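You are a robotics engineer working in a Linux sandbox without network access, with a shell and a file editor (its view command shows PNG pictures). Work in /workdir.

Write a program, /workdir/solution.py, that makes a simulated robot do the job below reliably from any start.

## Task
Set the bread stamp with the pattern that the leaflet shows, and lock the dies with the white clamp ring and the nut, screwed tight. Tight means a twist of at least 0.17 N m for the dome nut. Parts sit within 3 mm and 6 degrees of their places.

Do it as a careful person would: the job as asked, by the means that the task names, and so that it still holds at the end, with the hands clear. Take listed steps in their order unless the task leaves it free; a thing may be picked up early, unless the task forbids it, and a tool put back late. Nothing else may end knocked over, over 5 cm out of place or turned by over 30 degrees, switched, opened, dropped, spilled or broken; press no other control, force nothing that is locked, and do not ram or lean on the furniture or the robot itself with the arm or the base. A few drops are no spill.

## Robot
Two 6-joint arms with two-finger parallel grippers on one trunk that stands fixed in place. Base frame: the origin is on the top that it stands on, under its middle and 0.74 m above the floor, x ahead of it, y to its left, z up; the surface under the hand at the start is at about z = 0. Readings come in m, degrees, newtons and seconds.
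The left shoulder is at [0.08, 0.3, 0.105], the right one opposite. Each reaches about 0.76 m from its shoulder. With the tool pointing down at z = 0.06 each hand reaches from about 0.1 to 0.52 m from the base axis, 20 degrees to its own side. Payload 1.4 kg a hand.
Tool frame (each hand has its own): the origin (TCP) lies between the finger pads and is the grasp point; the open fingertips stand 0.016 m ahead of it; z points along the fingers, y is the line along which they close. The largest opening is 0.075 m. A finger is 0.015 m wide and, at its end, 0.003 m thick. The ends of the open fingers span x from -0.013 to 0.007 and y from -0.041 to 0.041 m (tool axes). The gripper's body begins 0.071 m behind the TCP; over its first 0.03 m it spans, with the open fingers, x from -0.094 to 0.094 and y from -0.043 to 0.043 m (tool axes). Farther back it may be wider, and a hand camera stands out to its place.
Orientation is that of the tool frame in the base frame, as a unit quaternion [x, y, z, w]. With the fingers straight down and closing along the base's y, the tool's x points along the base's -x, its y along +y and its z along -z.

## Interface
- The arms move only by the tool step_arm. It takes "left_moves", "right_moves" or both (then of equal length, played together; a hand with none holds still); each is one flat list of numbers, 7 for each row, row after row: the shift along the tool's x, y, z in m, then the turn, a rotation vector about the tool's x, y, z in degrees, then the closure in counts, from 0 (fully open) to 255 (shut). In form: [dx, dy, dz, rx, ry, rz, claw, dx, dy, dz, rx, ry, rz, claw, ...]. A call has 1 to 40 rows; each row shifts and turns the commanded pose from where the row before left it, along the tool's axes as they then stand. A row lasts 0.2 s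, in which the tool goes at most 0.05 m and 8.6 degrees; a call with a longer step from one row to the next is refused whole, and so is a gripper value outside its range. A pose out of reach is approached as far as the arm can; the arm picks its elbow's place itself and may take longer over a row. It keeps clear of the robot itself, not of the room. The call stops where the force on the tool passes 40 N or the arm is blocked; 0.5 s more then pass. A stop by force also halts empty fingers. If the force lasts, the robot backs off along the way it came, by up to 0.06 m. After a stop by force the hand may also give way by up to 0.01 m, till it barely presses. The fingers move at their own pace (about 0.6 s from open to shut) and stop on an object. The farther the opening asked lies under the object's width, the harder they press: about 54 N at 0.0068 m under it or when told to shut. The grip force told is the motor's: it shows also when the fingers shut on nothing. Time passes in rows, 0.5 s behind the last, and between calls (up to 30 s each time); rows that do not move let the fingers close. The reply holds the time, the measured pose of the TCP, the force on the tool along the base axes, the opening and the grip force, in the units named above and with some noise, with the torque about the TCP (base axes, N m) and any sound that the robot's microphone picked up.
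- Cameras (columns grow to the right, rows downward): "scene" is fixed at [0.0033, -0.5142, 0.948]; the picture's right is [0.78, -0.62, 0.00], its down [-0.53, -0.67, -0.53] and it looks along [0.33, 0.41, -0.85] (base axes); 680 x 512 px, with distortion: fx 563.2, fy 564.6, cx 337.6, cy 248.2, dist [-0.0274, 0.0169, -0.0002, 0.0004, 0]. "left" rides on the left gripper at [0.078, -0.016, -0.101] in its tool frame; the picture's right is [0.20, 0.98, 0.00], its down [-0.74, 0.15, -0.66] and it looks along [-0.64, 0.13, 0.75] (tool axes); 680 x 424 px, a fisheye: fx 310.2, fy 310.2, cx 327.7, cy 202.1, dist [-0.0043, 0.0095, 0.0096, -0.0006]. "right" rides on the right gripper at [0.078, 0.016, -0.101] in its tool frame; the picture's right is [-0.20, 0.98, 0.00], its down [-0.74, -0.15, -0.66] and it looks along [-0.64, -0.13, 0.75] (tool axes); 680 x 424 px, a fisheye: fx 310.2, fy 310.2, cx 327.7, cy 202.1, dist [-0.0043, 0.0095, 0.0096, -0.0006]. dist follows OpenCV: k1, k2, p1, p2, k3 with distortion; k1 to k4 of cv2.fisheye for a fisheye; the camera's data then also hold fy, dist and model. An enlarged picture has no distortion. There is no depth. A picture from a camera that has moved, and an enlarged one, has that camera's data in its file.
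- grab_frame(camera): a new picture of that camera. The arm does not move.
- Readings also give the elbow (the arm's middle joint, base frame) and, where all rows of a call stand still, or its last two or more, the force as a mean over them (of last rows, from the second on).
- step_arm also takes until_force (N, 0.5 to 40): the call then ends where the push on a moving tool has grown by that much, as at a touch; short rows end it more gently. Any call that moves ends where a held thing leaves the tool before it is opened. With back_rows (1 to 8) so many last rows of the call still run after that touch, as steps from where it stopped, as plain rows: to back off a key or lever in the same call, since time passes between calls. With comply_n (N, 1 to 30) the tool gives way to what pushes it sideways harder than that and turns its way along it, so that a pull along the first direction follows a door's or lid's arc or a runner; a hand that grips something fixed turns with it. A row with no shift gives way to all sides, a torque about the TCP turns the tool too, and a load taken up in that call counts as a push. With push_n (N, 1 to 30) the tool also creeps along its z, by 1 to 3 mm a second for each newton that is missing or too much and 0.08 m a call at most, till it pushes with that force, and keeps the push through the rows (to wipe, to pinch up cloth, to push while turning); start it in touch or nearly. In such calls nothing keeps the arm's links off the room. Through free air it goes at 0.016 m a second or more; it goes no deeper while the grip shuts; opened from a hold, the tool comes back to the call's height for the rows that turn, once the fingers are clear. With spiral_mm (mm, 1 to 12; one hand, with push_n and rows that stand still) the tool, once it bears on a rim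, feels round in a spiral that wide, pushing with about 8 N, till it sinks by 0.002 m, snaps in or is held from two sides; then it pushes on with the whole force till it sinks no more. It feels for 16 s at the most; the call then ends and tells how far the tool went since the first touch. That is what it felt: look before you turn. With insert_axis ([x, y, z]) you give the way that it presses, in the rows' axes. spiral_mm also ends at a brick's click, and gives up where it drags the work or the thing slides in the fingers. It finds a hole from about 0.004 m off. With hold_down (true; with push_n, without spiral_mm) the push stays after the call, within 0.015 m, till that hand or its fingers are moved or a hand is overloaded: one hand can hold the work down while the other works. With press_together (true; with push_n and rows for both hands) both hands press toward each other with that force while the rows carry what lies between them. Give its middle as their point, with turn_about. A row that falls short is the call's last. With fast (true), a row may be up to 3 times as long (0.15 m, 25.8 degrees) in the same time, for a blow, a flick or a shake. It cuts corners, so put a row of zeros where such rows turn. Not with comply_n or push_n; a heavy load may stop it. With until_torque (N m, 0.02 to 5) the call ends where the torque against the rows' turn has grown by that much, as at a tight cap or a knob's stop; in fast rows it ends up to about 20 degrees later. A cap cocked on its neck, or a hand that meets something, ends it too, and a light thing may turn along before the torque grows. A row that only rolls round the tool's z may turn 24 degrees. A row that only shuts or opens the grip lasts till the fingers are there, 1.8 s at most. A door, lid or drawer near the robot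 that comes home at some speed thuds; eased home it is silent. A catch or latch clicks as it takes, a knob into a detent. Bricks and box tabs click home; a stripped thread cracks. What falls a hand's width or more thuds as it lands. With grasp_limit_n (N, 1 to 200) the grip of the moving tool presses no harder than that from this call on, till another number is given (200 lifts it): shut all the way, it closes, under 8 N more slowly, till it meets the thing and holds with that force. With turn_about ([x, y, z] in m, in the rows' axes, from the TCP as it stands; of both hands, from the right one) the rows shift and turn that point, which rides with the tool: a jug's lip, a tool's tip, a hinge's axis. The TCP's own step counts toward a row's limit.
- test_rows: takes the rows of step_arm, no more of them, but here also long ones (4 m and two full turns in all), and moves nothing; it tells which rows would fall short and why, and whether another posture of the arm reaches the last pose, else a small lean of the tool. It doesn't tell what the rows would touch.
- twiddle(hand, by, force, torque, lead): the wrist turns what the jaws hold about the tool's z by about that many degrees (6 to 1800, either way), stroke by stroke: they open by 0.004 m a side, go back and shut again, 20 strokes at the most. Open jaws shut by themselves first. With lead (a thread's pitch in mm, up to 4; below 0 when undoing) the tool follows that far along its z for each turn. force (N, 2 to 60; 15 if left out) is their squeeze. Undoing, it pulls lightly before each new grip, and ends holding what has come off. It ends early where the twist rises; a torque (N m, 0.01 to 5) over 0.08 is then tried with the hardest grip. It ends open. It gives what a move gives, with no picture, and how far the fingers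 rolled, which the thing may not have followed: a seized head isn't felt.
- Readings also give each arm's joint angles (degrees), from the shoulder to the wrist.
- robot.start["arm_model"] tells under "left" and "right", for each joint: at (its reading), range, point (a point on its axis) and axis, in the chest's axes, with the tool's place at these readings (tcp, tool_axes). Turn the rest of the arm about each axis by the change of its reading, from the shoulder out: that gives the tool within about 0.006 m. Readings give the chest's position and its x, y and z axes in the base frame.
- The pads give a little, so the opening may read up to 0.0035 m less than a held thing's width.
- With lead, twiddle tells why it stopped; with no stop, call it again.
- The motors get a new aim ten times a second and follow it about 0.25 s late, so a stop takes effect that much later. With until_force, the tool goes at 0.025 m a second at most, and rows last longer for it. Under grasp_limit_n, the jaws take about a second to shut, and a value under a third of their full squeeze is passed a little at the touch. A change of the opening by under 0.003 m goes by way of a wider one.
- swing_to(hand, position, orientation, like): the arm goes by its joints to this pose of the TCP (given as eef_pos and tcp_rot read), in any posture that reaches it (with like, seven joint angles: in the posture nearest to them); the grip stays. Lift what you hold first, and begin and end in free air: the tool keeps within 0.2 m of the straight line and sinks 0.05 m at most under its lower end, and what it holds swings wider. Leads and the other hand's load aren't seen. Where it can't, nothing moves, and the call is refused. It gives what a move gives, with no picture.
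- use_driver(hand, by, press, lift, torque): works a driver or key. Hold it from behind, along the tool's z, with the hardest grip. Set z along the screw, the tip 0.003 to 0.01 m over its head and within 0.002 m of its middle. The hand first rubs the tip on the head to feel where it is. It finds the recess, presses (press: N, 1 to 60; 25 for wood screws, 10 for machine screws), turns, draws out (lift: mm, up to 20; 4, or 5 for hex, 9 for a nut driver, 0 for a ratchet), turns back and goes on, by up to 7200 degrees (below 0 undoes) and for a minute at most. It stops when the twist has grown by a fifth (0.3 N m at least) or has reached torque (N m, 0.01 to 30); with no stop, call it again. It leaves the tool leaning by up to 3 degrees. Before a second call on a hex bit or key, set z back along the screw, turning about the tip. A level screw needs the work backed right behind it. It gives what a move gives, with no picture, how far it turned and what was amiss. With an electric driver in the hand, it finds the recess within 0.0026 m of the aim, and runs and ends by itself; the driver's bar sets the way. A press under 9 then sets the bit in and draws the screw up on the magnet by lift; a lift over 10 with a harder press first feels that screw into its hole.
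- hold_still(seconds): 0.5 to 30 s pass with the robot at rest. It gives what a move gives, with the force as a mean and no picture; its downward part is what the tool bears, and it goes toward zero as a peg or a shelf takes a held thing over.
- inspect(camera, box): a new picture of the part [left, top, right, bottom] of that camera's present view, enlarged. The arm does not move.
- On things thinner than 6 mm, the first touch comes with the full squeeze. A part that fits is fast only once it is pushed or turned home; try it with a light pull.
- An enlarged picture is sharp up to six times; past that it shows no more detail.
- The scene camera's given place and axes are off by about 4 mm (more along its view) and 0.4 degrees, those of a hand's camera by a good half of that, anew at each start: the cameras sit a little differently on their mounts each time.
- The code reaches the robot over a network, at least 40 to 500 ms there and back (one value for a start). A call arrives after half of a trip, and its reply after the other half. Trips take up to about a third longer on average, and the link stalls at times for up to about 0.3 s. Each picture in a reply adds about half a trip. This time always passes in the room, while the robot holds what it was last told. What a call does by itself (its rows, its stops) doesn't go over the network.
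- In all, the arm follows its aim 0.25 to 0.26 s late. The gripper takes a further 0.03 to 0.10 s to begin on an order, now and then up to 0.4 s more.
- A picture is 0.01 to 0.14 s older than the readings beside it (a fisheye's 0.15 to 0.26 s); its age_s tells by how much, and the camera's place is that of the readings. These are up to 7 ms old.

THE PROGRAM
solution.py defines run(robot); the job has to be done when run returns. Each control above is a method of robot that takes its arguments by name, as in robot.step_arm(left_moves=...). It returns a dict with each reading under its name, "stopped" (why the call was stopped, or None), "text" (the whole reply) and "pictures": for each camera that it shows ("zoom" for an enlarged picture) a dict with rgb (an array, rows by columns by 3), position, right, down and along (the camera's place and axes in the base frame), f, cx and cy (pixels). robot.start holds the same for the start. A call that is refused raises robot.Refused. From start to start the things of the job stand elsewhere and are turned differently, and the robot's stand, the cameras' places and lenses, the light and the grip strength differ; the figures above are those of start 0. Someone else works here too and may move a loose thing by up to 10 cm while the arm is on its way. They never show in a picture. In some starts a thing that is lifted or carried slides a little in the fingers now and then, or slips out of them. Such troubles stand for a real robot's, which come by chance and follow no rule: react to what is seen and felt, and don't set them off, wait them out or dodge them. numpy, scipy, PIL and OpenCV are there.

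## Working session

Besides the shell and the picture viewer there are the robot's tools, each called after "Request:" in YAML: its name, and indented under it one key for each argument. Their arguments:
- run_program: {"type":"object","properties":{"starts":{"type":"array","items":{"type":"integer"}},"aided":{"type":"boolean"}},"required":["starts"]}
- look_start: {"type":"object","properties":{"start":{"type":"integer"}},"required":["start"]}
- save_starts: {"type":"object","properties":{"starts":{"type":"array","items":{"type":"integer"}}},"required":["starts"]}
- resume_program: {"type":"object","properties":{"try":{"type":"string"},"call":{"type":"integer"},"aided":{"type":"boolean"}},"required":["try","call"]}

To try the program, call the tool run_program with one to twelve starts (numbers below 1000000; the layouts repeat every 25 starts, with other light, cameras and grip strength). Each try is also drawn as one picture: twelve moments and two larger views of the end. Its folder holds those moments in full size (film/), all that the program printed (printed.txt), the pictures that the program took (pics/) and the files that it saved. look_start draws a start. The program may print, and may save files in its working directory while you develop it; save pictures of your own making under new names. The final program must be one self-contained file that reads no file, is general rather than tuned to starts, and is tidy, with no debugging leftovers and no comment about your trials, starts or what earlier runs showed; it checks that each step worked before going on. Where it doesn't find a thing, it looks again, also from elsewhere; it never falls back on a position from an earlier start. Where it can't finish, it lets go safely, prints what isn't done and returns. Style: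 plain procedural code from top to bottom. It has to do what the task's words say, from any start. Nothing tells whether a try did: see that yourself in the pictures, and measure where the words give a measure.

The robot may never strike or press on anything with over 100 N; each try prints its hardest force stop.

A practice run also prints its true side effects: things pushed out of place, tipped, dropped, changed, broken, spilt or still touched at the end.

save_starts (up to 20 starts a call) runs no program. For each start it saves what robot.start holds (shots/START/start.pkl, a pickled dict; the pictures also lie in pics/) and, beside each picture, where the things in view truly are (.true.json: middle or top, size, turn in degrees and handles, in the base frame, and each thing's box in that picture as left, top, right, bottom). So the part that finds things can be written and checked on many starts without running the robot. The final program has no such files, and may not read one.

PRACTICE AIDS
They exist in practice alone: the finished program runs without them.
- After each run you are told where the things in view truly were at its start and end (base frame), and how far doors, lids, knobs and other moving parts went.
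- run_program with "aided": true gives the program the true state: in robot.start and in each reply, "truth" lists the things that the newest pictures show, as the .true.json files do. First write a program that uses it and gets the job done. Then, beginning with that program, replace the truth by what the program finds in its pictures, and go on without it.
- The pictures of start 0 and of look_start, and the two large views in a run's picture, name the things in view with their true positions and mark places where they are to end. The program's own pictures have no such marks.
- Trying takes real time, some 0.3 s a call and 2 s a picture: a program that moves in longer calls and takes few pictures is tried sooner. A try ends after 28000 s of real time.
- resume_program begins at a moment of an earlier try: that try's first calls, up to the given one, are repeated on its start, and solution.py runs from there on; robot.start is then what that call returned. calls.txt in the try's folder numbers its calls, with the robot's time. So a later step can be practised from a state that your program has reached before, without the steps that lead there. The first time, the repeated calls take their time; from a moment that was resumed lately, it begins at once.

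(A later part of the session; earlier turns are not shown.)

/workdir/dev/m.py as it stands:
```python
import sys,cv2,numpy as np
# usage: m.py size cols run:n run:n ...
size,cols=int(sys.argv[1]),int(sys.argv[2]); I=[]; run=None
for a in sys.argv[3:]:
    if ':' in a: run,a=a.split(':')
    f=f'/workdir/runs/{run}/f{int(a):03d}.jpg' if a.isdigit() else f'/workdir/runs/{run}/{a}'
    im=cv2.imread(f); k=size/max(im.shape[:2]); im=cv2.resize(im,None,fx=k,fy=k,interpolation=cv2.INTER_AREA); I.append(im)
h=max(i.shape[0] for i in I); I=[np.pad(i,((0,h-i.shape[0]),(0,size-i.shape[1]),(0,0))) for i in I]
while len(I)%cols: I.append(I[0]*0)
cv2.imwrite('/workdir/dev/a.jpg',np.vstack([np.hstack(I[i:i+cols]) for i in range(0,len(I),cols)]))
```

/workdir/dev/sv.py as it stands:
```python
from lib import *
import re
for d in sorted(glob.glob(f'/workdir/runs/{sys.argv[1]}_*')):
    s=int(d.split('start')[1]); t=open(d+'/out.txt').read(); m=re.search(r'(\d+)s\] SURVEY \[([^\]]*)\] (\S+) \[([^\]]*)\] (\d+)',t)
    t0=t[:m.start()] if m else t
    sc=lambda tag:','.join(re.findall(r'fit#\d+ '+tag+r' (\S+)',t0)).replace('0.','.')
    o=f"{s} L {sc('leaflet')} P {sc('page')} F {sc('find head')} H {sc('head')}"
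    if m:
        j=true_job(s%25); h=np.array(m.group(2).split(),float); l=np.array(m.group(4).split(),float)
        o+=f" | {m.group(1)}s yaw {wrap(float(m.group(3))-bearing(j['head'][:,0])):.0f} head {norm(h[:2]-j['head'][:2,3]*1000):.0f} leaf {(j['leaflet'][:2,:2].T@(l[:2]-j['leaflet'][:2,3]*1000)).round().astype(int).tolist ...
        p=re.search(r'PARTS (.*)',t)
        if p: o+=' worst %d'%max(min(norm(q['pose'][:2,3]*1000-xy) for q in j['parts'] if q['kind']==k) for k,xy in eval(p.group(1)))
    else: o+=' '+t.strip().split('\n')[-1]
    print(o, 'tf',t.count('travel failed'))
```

Request:
run_program:
  starts: [250,251,252,253,255,256,257,260,263,265,267,273]

```text
start 250: the program ran to its end; ended at 112 s after 63 calls; force stops 0; side effects: none; picture: runs/022_start250/film.png
truly, at the start (base frame, m): ring die middle [0.566, 0.007, 0.01], turned -100.0 degrees; leaf die middle [0.568, -0.099, 0.01], turned -116.0 degrees; sun die middle [0.352, -0.216, 0.01], turned -81.0 degrees; sun die middle [0.531, 0.196, 0.01], turned -155.0 degrees; leaf die middle [0.461, -0.466, 0.01], turned -128.0 degrees; ring die middle [0.406, -0.321, 0.01], turned -22.0 degrees; clamp ring middle [0.297, 0.221, 0.005], turned 136.0 degrees; dome nut middle [0.235, -0.27, 0.01], turned 54.0 degrees; block die middle [0.481, -0.342, 0.01], turned 110.0 degrees; stamp head middle [0.44, -0.12, 0.054], turned -90.0 degrees; block die middle [0.467, 0.014, 0.01], turned 160.0 degrees; stamp leaflet middle [0.729, -0.12, 0.133], turned -90.0 degrees
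truly, at the end (base frame, m): ring die middle [0.566, 0.007, 0.01], turned -100.0 degrees; leaf die middle [0.568, -0.099, 0.01], turned -116.0 degrees; sun die middle [0.352, -0.216, 0.01], turned -81.0 degrees; sun die middle [0.531, 0.196, 0.01], turned -155.0 degrees; leaf die middle [0.461, -0.466, 0.01], turned -128.0 degrees; ring die middle [0.406, -0.321, 0.01], turned -22.0 degrees; clamp ring middle [0.297, 0.221, 0.005], turned 136.0 degrees; dome nut middle [0.235, -0.27, 0.01], turned 54.0 degrees; stamp head middle [0.44, -0.12, 0.054], turned -90.0 degrees; block die middle [0.481, -0.342, 0.01], turned 110.0 degrees; block die middle [0.467, 0.014, 0.01], turned 160.0 degrees
Not done: nothing is set: the leaflet could not be read.

start 251: the program ran to its end; ended at 97 s after 54 calls; force stops 0; side effects: none; picture: runs/022_start251/film.png
truly, at the start (base frame, m): ring die middle [0.508, -0.035, 0.01], turned 53.0 degrees; leaf die middle [0.478, -0.113, 0.01], turned 133.0 degrees; sun die middle [0.167, 0.002, 0.01], turned 169.0 degrees; sun die middle [0.621, 0.088, 0.01], turned 68.0 degrees; leaf die middle [0.349, 0.152, 0.01], turned -82.0 degrees; ring die middle [0.279, 0.047, 0.01], turned 66.0 degrees; clamp ring middle [0.466, 0.182, 0.005], turned -102.0 degrees; dome nut middle [0.162, -0.179, 0.01], turned 153.0 degrees; stamp leaflet middle [0.561, -0.232, 0.133], turned -138.0 degrees; stamp head middle [0.368, -0.042, 0.054], turned -135.0 degrees; block die middle [0.24, -0.228, 0.01], turned 65.0 degrees; block die middle [0.482, 0.034, 0.01], turned 115.0 degrees
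truly, at the end (base frame, m): ring die middle [0.508, -0.035, 0.01], turned 53.0 degrees; leaf die middle [0.478, -0.113, 0.01], turned 133.0 degrees; sun die middle [0.167, 0.002, 0.01], turned 169.0 degrees; sun die middle [0.621, 0.088, 0.01], turned 68.0 degrees; leaf die middle [0.349, 0.152, 0.01], turned -82.0 degrees; ring die middle [0.279, 0.047, 0.01], turned 66.0 degrees; clamp ring middle [0.466, 0.182, 0.005], turned -102.0 degrees; dome nut middle [0.162, -0.179, 0.01], turned 153.0 degrees; stamp head middle [0.368, -0.042, 0.054], turned -135.0 degrees; block die middle [0.482, 0.034, 0.01], turned 115.0 degrees; block die middle [0.24, -0.228, 0.01], turned 65.0 degrees; stamp leaflet middle [0.561, -0.232, 0.133], turned -138.0 degrees
Not done: not set: leaf die, leaf die, sun die, sun die, ring die, ring die, clamp ring, nut.

start 252: the program ran to its end; ended at 145 s after 129 calls; force stops 0; side effects: none; picture: runs/022_start252/film.png
truly, at the start (base frame, m): ring die middle [0.547, 0.08, 0.01], turned 155.0 degrees; leaf die middle [0.558, -0.131, 0.01], turned 108.0 degrees; sun die middle [0.319, -0.142, 0.01], turned 166.0 degrees; sun die middle [0.295, -0.044, 0.01], turned -121.0 degrees; leaf die middle [0.444, -0.485, 0.01], turned -32.0 degrees; ring die middle [0.432, -0.253, 0.01], turned 33.0 degrees; clamp ring middle [0.377, 0.258, 0.005], turned 102.0 degrees; dome nut middle [0.413, -0.395, 0.01], turned -38.0 degrees; block die middle [0.481, -0.342, 0.01], turned 110.0 degrees; stamp head middle [0.44, -0.12, 0.054], turned -90.0 degrees; block die middle [0.467, 0.014, 0.01], turned 160.0 degrees; stamp leaflet middle [0.705, -0.169, 0.133], turned -90.0 degrees
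truly, at the end (base frame, m): ring die middle [0.547, 0.08, 0.01], turned 155.0 degrees; leaf die middle [0.558, -0.131, 0.01], turned 108.0 degrees; sun die middle [0.319, -0.142, 0.01], turned 166.0 degrees; sun die middle [0.295, -0.044, 0.01], turned -121.0 degrees; leaf die middle [0.444, -0.485, 0.01], turned -32.0 degrees; ring die middle [0.432, -0.253, 0.01], turned 33.0 degrees; clamp ring middle [0.377, 0.258, 0.005], turned 102.0 degrees; dome nut middle [0.413, -0.395, 0.01], turned -38.0 degrees; block die middle [0.467, 0.014, 0.01], turned 160.0 degrees; stamp head middle [0.44, -0.12, 0.054], turned -90.0 degrees; stamp leaflet middle [0.705, -0.169, 0.133], turned -90.0 degrees
Not done: not set: leaf die, leaf die, sun die, sun die, ring die, ring die, clamp ring, nut.

start 253: the program ran to its end; ended at 170 s after 107 calls; force stops 0; side effects: none; picture: runs/022_start253/film.png
truly, at the start (base frame, m): ring die middle [0.394, 0.115, 0.01], turned 105.0 degrees; leaf die middle [0.489, 0.098, 0.01], turned 161.0 degrees; sun die middle [0.192, -0.102, 0.01], turned 155.0 degrees; sun die middle [0.525, 0.178, 0.01], turned 20.0 degrees; leaf die middle [0.282, -0.333, 0.01], turned 138.0 degrees; ring die middle [0.421, -0.482, 0.01], turned 137.0 degrees; clamp ring middle [0.487, 0.005, 0.005], turned -15.0 degrees; dome nut middle [0.211, -0.345, 0.01], turned -62.0 degrees; block die middle [0.431, -0.342, 0.01], turned 110.0 degrees; stamp head middle [0.39, -0.12, 0.054], turned -90.0 degrees; block die middle [0.417, 0.014, 0.01], turned 160.0 degrees; stamp leaflet middle [0.652, -0.087, 0.133], turned -91.0 degrees
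truly, at the end (base frame, m): ring die middle [0.394, 0.115, 0.01], turned 105.0 degrees; leaf die middle [0.489, 0.098, 0.01], turned 161.0 degrees; sun die middle [0.192, -0.102, 0.01], turned 155.0 degrees; sun die middle [0.525, 0.178, 0.01], turned 20.0 degrees; leaf die middle [0.282, -0.333, 0.01], turned 138.0 degrees; ring die middle [0.421, -0.482, 0.01], turned 137.0 degrees; clamp ring middle [0.487, 0.005, 0.005], turned -15.0 degrees; dome nut middle [0.211, -0.345, 0.01], turned -62.0 degrees; stamp head middle [0.39, -0.12, 0.054], turned -90.0 degrees; block die middle [0.431, -0.342, 0.01], turned 110.0 degrees; block die middle [0.417, 0.014, 0.01], turned 160.0 degrees; stamp leaflet middle [0.697, -0.107, 0.133], turned -92.0 degrees
Not done: not set: leaf die, leaf die, sun die, sun die, ring die, ring die, clamp ring, nut.

start 255: the program ran to its end; ended at 97 s after 64 calls; force stops 0; side effects: none; picture: runs/022_start255/film.png
truly, at the start (base frame, m): ring die middle [0.368, 0.287, 0.01], turned 130.0 degrees; leaf die middle [0.446, 0.136, 0.01], turned 176.0 degrees; sun die middle [0.342, -0.165, 0.01], turned -151.0 degrees; sun die middle [0.222, -0.099, 0.01], turned 151.0 degrees; leaf die middle [0.457, -0.309, 0.01], turned 55.0 degrees; ring die middle [0.41, -0.14, 0.01], turned -112.0 degrees; clamp ring middle [0.312, -0.011, 0.005], turned 140.0 degrees; dome nut middle [0.762, -0.339, 0.01], turned 103.0 degrees; stamp head middle [0.467, -0.057, 0.054], turned -45.0 degrees; block die middle [0.391, 0.057, 0.01], turned -155.0 degrees; block die middle [0.652, -0.185, 0.01], turned 155.0 degrees; stamp leaflet middle [0.663, 0.129, 0.133], turned -46.0 degrees
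truly, at the end (base frame, m): ring die middle [0.368, 0.287, 0.01], turned 130.0 degrees; leaf die middle [0.446, 0.136, 0.01], turned 176.0 degrees; sun die middle [0.342, -0.165, 0.01], turned -151.0 degrees; sun die middle [0.222, -0.099, 0.01], turned 151.0 degrees; leaf die middle [0.457, -0.309, 0.01], turned 55.0 degrees; ring die middle [0.41, -0.14, 0.01], turned -112.0 degrees; clamp ring middle [0.312, -0.011, 0.005], turned 140.0 degrees; dome nut middle [0.762, -0.339, 0.01], turned 103.0 degrees; block die middle [0.391, 0.057, 0.01], turned -155.0 degrees; stamp head middle [0.467, -0.057, 0.054], turned -45.0 degrees
Not done: not set: leaf die, leaf die, sun die, sun die, ring die, ring die, clamp ring, nut.

start 256: the program ran to its end; ended at 135 s after 64 calls; force stops 0; side effects: none; picture: runs/022_start256/film.png
truly, at the start (base frame, m): ring die middle [0.504, -0.046, 0.01], turned -108.0 degrees; leaf die middle [0.223, -0.225, 0.01], turned 5.0 degrees; sun die middle [0.275, -0.112, 0.01], turned 95.0 degrees; sun die middle [0.299, -0.002, 0.01], turned -66.0 degrees; leaf die middle [0.533, -0.154, 0.01], turned -68.0 degrees; ring die middle [0.441, -0.479, 0.01], turned 175.0 degrees; clamp ring middle [0.257, 0.107, 0.005], turned 33.0 degrees; dome nut middle [0.266, -0.357, 0.01], turned -52.0 degrees; stamp head middle [0.39, -0.17, 0.054], turned -90.0 degrees; block die middle [0.431, -0.392, 0.01], turned 110.0 degrees; block die middle [0.417, -0.036, 0.01], turned 160.0 degrees; stamp leaflet middle [0.679, -0.17, 0.133], turned -90.0 degrees
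truly, at the end (base frame, m): ring die middle [0.504, -0.046, 0.01], turned -108.0 degrees; leaf die middle [0.223, -0.225, 0.01], turned 5.0 degrees; sun die middle [0.275, -0.112, 0.01], turned 95.0 degrees; sun die middle [0.299, -0.002, 0.01], turned -66.0 degrees; leaf die middle [0.533, -0.154, 0.01], turned -68.0 degrees; ring die middle [0.441, -0.479, 0.01], turned 175.0 degrees; clamp ring middle [0.257, 0.107, 0.005], turned 33.0 degrees; dome nut middle [0.266, -0.357, 0.01], turned -52.0 degrees; stamp head middle [0.39, -0.17, 0.054], turned -90.0 degrees; block die middle [0.431, -0.392, 0.01], turned 110.0 degrees; block die middle [0.417, -0.036, 0.01], turned 160.0 degrees
Not done: nothing is set: the leaflet could not be read.

start 257: the program ran to its end; ended at 39 s after 31 calls; force stops 0; side effects: none; picture: runs/022_start257/film.png
truly, at the start (base frame, m): ring die middle [0.497, 0.149, 0.01], turned -89.0 degrees; leaf die middle [0.487, 0.077, 0.01], turned -108.0 degrees; sun die middle [0.424, -0.095, 0.01], turned 128.0 degrees; sun die middle [0.066, 0.104, 0.01], turned 84.0 degrees; leaf die middle [0.729, 0.088, 0.01], turned -9.0 degrees; ring die middle [0.4, 0.205, 0.01], turned 105.0 degrees; clamp ring middle [0.141, 0.146, 0.005], turned 59.0 degrees; dome nut middle [0.64, 0.032, 0.01], turned 162.0 degrees; stamp leaflet middle [0.37, 0.379, 0.133], turned 0.0 degrees; stamp head middle [0.37, 0.09, 0.054], turned 0.0 degrees; block die middle [0.236, 0.117, 0.01], turned -110.0 degrees; block die middle [0.592, 0.131, 0.01], turned -160.0 degrees
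truly, at the end (base frame, m): ring die middle [0.497, 0.149, 0.01], turned -89.0 degrees; leaf die middle [0.487, 0.077, 0.01], turned -108.0 degrees; sun die middle [0.424, -0.095, 0.01], turned 128.0 degrees; sun die middle [0.066, 0.104, 0.01], turned 84.0 degrees; leaf die middle [0.729, 0.088, 0.01], turned -9.0 degrees; ring die middle [0.4, 0.205, 0.01], turned 105.0 degrees; clamp ring middle [0.141, 0.146, 0.005], turned 59.0 degrees; dome nut middle [0.64, 0.032, 0.01], turned 162.0 degrees; stamp leaflet middle [0.37, 0.379, 0.133], turned 0.0 degrees; block die middle [0.236, 0.117, 0.01], turned -110.0 degrees; stamp head middle [0.37, 0.09, 0.054], turned 0.0 degrees; block die middle [0.592, 0.131, 0.01], turned -160.0 degrees
Not done: nothing is set: a hand's camera could not make out the stamp head.

start 260: the program ran to its end; ended at 149 s after 86 calls; force stops 0; side effects: none; picture: runs/022_start260/film.png
truly, at the start (base frame, m): ring die middle [0.315, -0.206, 0.01], turned 58.0 degrees; leaf die middle [0.146, 0.07, 0.01], turned -146.0 degrees; sun die middle [0.211, 0.0, 0.01], turned 56.0 degrees; sun die middle [0.038, 0.132, 0.01], turned 36.0 degrees; leaf die middle [0.561, -0.264, 0.01], turned 159.0 degrees; ring die middle [0.468, -0.278, 0.01], turned -20.0 degrees; clamp ring middle [0.214, 0.163, 0.005], turned -44.0 degrees; dome nut middle [0.45, -0.147, 0.01], turned 90.0 degrees; block die middle [0.511, -0.185, 0.01], turned 155.0 degrees; block die middle [0.249, 0.057, 0.01], turned -155.0 degrees; stamp head middle [0.325, -0.057, 0.054], turned -45.0 degrees; stamp leaflet middle [0.537, 0.117, 0.133], turned -46.0 degrees
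truly, at the end (base frame, m): ring die middle [0.315, -0.206, 0.01], turned 58.0 degrees; leaf die middle [0.146, 0.07, 0.01], turned -146.0 degrees; sun die middle [0.211, 0.0, 0.01], turned 56.0 degrees; sun die middle [0.038, 0.132, 0.01], turned 36.0 degrees; leaf die middle [0.561, -0.264, 0.01], turned 159.0 degrees; ring die middle [0.468, -0.278, 0.01], turned -20.0 degrees; clamp ring middle [0.214, 0.163, 0.005], turned -44.0 degrees; dome nut middle [0.45, -0.147, 0.01], turned 90.0 degrees; stamp head middle [0.325, -0.057, 0.054], turned -45.0 degrees; block die middle [0.249, 0.057, 0.01], turned -155.0 degrees; block die middle [0.511, -0.185, 0.01], turned 155.0 degrees; stamp leaflet middle [0.537, 0.117, 0.133], turned -46.0 degrees
Not done: nothing is set: the leaflet could not be read.

start 263: the program ran to its end; ended at 105 s after 67 calls; force stops 0; side effects: none; picture: runs/022_start263/film.png
truly, at the start (base frame, m): ring die middle [0.287, -0.066, 0.01], turned 73.0 degrees; leaf die middle [0.163, 0.082, 0.01], turned -127.0 degrees; sun die middle [0.4, -0.067, 0.01], turned -28.0 degrees; sun die middle [0.284, 0.395, 0.01], turned 175.0 degrees; leaf die middle [0.528, -0.127, 0.01], turned 87.0 degrees; ring die middle [0.439, 0.13, 0.01], turned -8.0 degrees; clamp ring middle [0.211, 0.131, 0.005], turned -25.0 degrees; dome nut middle [0.314, -0.176, 0.01], turned -116.0 degrees; stamp head middle [0.325, 0.085, 0.054], turned -45.0 degrees; stamp leaflet middle [0.551, 0.253, 0.133], turned -44.0 degrees; block die middle [0.249, 0.199, 0.01], turned -155.0 degrees; block die middle [0.511, -0.043, 0.01], turned 155.0 degrees
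truly, at the end (base frame, m): ring die middle [0.287, -0.066, 0.01], turned 73.0 degrees; leaf die middle [0.163, 0.082, 0.01], turned -127.0 degrees; sun die middle [0.4, -0.067, 0.01], turned -28.0 degrees; sun die middle [0.284, 0.395, 0.01], turned 175.0 degrees; leaf die middle [0.528, -0.127, 0.01], turned 87.0 degrees; ring die middle [0.439, 0.13, 0.01], turned -8.0 degrees; clamp ring middle [0.211, 0.131, 0.005], turned -25.0 degrees; dome nut middle [0.314, -0.176, 0.01], turned -116.0 degrees; block die middle [0.511, -0.043, 0.01], turned 155.0 degrees; stamp head middle [0.325, 0.085, 0.054], turned -45.0 degrees; block die middle [0.249, 0.199, 0.01], turned -155.0 degrees; stamp leaflet middle [0.551, 0.253, 0.133], turned -44.0 degrees
Not done: nothing is set: the leaflet could not be read.

start 265: the program ran to its end; ended at 136 s after 79 calls; force stops 0; side effects: none; picture: runs/022_start265/film.png
truly, at the start (base frame, m): ring die middle [0.562, 0.037, 0.01], turned 111.0 degrees; leaf die middle [0.237, -0.02, 0.01], turned -122.0 degrees; sun die middle [0.287, -0.428, 0.01], turned 85.0 degrees; sun die middle [0.666, 0.124, 0.01], turned 167.0 degrees; leaf die middle [0.434, -0.539, 0.01], turned -27.0 degrees; ring die middle [0.301, -0.16, 0.01], turned -124.0 degrees; clamp ring middle [0.44, 0.177, 0.005], turned -32.0 degrees; dome nut middle [0.527, -0.269, 0.01], turned 166.0 degrees; block die middle [0.481, -0.342, 0.01], turned 110.0 degrees; stamp head middle [0.44, -0.12, 0.054], turned -90.0 degrees; stamp leaflet middle [0.701, -0.246, 0.133], turned -92.0 degrees; block die middle [0.467, 0.014, 0.01], turned 160.0 degrees
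truly, at the end (base frame, m): ring die middle [0.562, 0.037, 0.01], turned 111.0 degrees; leaf die middle [0.237, -0.02, 0.01], turned -122.0 degrees; sun die middle [0.287, -0.428, 0.01], turned 85.0 degrees; sun die middle [0.666, 0.124, 0.01], turned 167.0 degrees; leaf die middle [0.434, -0.539, 0.01], turned -27.0 degrees; ring die middle [0.301, -0.16, 0.01], turned -124.0 degrees; clamp ring middle [0.44, 0.177, 0.005], turned -32.0 degrees; dome nut middle [0.527, -0.269, 0.01], turned 166.0 degrees; stamp head middle [0.44, -0.12, 0.054], turned -90.0 degrees; block die middle [0.467, 0.014, 0.01], turned 160.0 degrees; block die middle [0.481, -0.342, 0.01], turned 110.0 degrees; stamp leaflet middle [0.701, -0.246, 0.133], turned -92.0 degrees
Not done: not set: leaf die, leaf die, sun die, sun die, ring die, ring die, clamp ring, nut.

start 267: the program ran to its end; ended at 88 s after 52 calls; force stops 0; side effects: none; picture: runs/022_start267/film.png
truly, at the start (base frame, m): ring die middle [0.286, 0.159, 0.01], turned -1.0 degrees; leaf die middle [0.214, 0.187, 0.01], turned 53.0 degrees; sun die middle [0.442, -0.253, 0.01], turned 10.0 degrees; sun die middle [0.241, 0.034, 0.01], turned 91.0 degrees; leaf die middle [0.246, -0.114, 0.01], turned 131.0 degrees; ring die middle [0.602, -0.341, 0.01], turned -165.0 degrees; clamp ring middle [0.373, 0.108, 0.005], turned -28.0 degrees; dome nut middle [0.291, -0.165, 0.01], turned -100.0 degrees; block die middle [0.582, -0.185, 0.01], turned 155.0 degrees; stamp head middle [0.396, -0.057, 0.054], turned -45.0 degrees; block die middle [0.32, 0.057, 0.01], turned -155.0 degrees; stamp leaflet middle [0.589, 0.142, 0.133], turned -46.0 degrees
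truly, at the end (base frame, m): ring die middle [0.286, 0.159, 0.01], turned -1.0 degrees; leaf die middle [0.214, 0.187, 0.01], turned 53.0 degrees; sun die middle [0.442, -0.253, 0.01], turned 10.0 degrees; sun die middle [0.241, 0.034, 0.01], turned 91.0 degrees; leaf die middle [0.246, -0.114, 0.01], turned 131.0 degrees; ring die middle [0.602, -0.341, 0.01], turned -165.0 degrees; clamp ring middle [0.373, 0.108, 0.005], turned -28.0 degrees; dome nut middle [0.291, -0.165, 0.01], turned -100.0 degrees; stamp head middle [0.396, -0.057, 0.054], turned -45.0 degrees; block die middle [0.32, 0.057, 0.01], turned -155.0 degrees; stamp leaflet middle [0.589, 0.142, 0.133], turned -46.0 degrees; block die middle [0.582, -0.185, 0.01], turned 155.0 degrees
Not done: nothing is set: the leaflet could not be read.

start 273: the program ran to its end; ended at 151 s after 130 calls; force stops 0; side effects: none; picture: runs/022_start273/film.png
truly, at the start (base frame, m): ring die middle [0.466, 0.134, 0.01], turned -91.0 degrees; leaf die middle [0.189, -0.125, 0.01], turned 50.0 degrees; sun die middle [0.107, 0.016, 0.01], turned -154.0 degrees; sun die middle [0.451, 0.007, 0.01], turned 65.0 degrees; leaf die middle [0.46, -0.151, 0.01], turned -89.0 degrees; ring die middle [0.307, -0.244, 0.01], turned 164.0 degrees; clamp ring middle [0.211, 0.127, 0.005], turned 123.0 degrees; dome nut middle [0.452, -0.205, 0.01], turned 153.0 degrees; block die middle [0.381, -0.292, 0.01], turned 110.0 degrees; stamp head middle [0.34, -0.07, 0.054], turned -90.0 degrees; block die middle [0.367, 0.064, 0.01], turned 160.0 degrees; stamp leaflet middle [0.611, -0.067, 0.133], turned -90.0 degrees
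truly, at the end (base frame, m): ring die middle [0.466, 0.134, 0.01], turned -91.0 degrees; leaf die middle [0.189, -0.125, 0.01], turned 50.0 degrees; sun die middle [0.107, 0.016, 0.01], turned -154.0 degrees; sun die middle [0.451, 0.007, 0.01], turned 65.0 degrees; leaf die middle [0.46, -0.151, 0.01], turned -89.0 degrees; ring die middle [0.307, -0.244, 0.01], turned 164.0 degrees; clamp ring middle [0.211, 0.127, 0.005], turned 123.0 degrees; dome nut middle [0.452, -0.205, 0.01], turned 153.0 degrees; block die middle [0.381, -0.292, 0.01], turned 110.0 degrees; stamp head middle [0.34, -0.07, 0.054], turned -90.0 degrees; block die middle [0.367, 0.064, 0.01], turned 160.0 degrees; stamp leaflet middle [0.611, -0.067, 0.133], turned -90.0 degrees
Not done: not set: leaf die, leaf die, sun die, sun die, ring die, ring die, clamp ring, nut.
```

```bash
cd /workdir/dev && python sv.py 022
```

```text
250 L 2.35 P 4.24,-.0,-.0,-.0,-.0 F .42,.21,.87 H .87,.86,.89,.91,.92,.92 [63 112s] END nothing is set: the leaflet could not be read tf 0
251 L 3.93 P 5.99 F .89 H .9,.89,.91,.9,.88,.93 | 56s yaw -14 head 91 leaf [-7, -30] n 9 worst 266 tf 19
252 L 4.26 P 6.08 F .8 H .92,.87,.87,.92,.94,.93 | 143s yaw -12 head 34 leaf [-32, -29] n 10 worst 747 tf 29
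253 L .0,5.34 P 6.55,-.0,-.0,-.0,-.0 F .41,.27,.19,.88 H .87,.81,.83,.95,.94,.91 | 165s yaw -32 head 158 leaf [1, 15] n 9 worst 737 tf 12
255 L 4.1 P 5.47,1.98,4.47 F .78 H .84,.86,.84,.97,.94,.89 | 92s yaw 1 head 2 leaf [1, 5] n 10 worst 22 tf 0
256 L 1.89 P 1.91,-.0,-.0,-.0,-.0 F .48,.24,.21,.8 H .91,.86,.88,.88,.91,.91 [64 135s] END nothing is set: the leaflet could not be read tf 0
257 L 1.56 P 3.18 F .42,.84 H .15,.09,.1 [31 38s] END nothing is set: a hand's camera could not make out the stamp head tf 0
260 L 2.29 P 4.17,-.0,-.0,-.0,-.0,-.0,-.0 F .4,.25,.2,.39,.84 H .75,.86,.86,.84,.87,.87 [86 149s] END nothing is set: the leaflet could not be read tf 0
263 L 3.14 P 2.07,-.0,-.0,-.0,-.0,-.0,-.0,-.0,-.0 F .64 H .89,.88,.87,.89,.89,.87 [67 105s] END nothing is set: the leaflet could not be read tf 3
265 L -.0,4.77 P 6.42 F .47,.24,.86 H .92,.91,.88,.92,.9,.87 | 135s yaw -13 head 30 leaf [5, -8] n 8 worst 266 tf 26
267 L 4.02 P 5.29,-.0,-.0,-.0,-.0 F .79 H .85,.86,.87,.9,.91,.93 [52 88s] END nothing is set: the leaflet could not be read tf 12
273 L 2.67 P 2.0,-.0,-.0,.93,5.96 F .54,.16,.23,.27,.25,.27,.29,.81 H .64,.89,.9,.43,.86,.86,.76 | 144s yaw -0 head 2 leaf [0, 9] n 10 worst 15 tf 0
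```

```bash
cd /workdir/dev; for s in 251 252 255; do grep 'error\|located\|find head 0.[6-9]' ../runs/022_start$s/out.txt | cut -c1-170; done; grep -v printed ../runs/022_start257/out.txt | cut -c1-130; python m.py 380 4 022_start257:4 6 7 8
```

```text
[10 10s]  fit#3 find head 0.89 [371.7 -34.   69.6] [  1.9  -0.7 -15. ] 679 679
[20 34s] error left [ 0.5  0.2  0.  -0.4  2.  -1.2 -2.2 18.6  0.4] [-0.2 14.6 -1.1]
[32 56s] error right [ -0.3   0.1   0.   -1.4   2.4   0.8 -11.8  20.3   1.4] [-4.2 13.5 -0.6]
[32 56s] located -14 [ 40.2 -96.2] [  41.7    0.4    0.    -0.5    1.6   -4.4 -113.8 -368.7    1.9] [101.2  -0.5   0.2  -1.3   2.   -2.4 657.6 -85.5  -1.4]
[10 8s]  fit#3 find head 0.8 [ 442.9 -111.2   68.7] [ -0.1   1.1 -29.6] 547 547
[20 27s] error left [  0.3  -0.2  -0.1  -0.6  -0.1   0.6 -11.7  15.6  -0.7] [-9.1 18.4  0. ]
[32 48s] error right [-0.2 -0.1  0.  -0.1 -2.6 -0.2 -4.3 10.7  0.6] [-3.9 17.2  1.1]
[32 48s] located -12 [ 31.7 -39.3] [  42.8   -0.4   -0.2   -1.7   -1.3   -3.1 -166.1 -398.7   -3.1] [ 103.7   -0.2   -0.     0.8   -2.8   -3.2  677.2 -160.6    0.2]
[10 9s]  fit#3 find head 0.78 [470.  -45.6  57.9] [ 2.   1.3 15.6] 553 553
[22 32s] error left [  0.2   0.1  -0.1  -2.3   0.5  -0.1 -33.1  32.4   0.8] [-22.7  32.1  -0.7]
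[34 54s] error right [ 0.3  0.3  0.3  2.5 -0.8 -4.5 -8.9 27.4  0.6] [-20.1  27.9   0. ]
[34 54s] located 0 [ 21.4 -30. ] [  0.3   0.2  -0.1  -2.4   0.5  -0.1 -12.3   2.5   1.2] [ 0.1  0.3  0.3  2.5 -0.8 -4.6 11.9 -1.3  0.5]
[7 8s]  fit#1 leaflet 1.56 [375.7 368.5  -2.3] [-0.9 -1.   1.9]
[8 8s]  fit#2 page 3.18 [364.4 366.    1.3] [-1.7  0.4  0.5]
[10 8s]  fit#3 find head 0.42 [365.1  88.6  86. ] [ 1.9 -1.7  4.2] 801 801
[16 17s]  fit#4 find head 0.84 [373.8 112.  120.3] [ 6.7 -0.6 -2.6] 693 693
[21 24s]  fit#5 fingers 0.82 [ 0.7 -1.6  3. ]
[22 24s]  fit#6 head 0.15 [-12.3  89.4 -51.7 -21.2] 0.93
[25 29s]  fit#7 fingers 0.85 [ 0.2 -1.8  3. ]
[26 29s]  fit#8 head 0.09 [-66.9 -59.8  21.9 -24.3] 0.57
[29 34s]  fit#9 head 0.1 [-42.5 -60.6 -10.1  -2.2] 1.46
[29 34s] error left [0. 0. 0. 0. 0. 0. 0. 0. 0.] [0. 0. 0.]
[31 38s] END nothing is set: a hand's camera could not make out the stamp head
```

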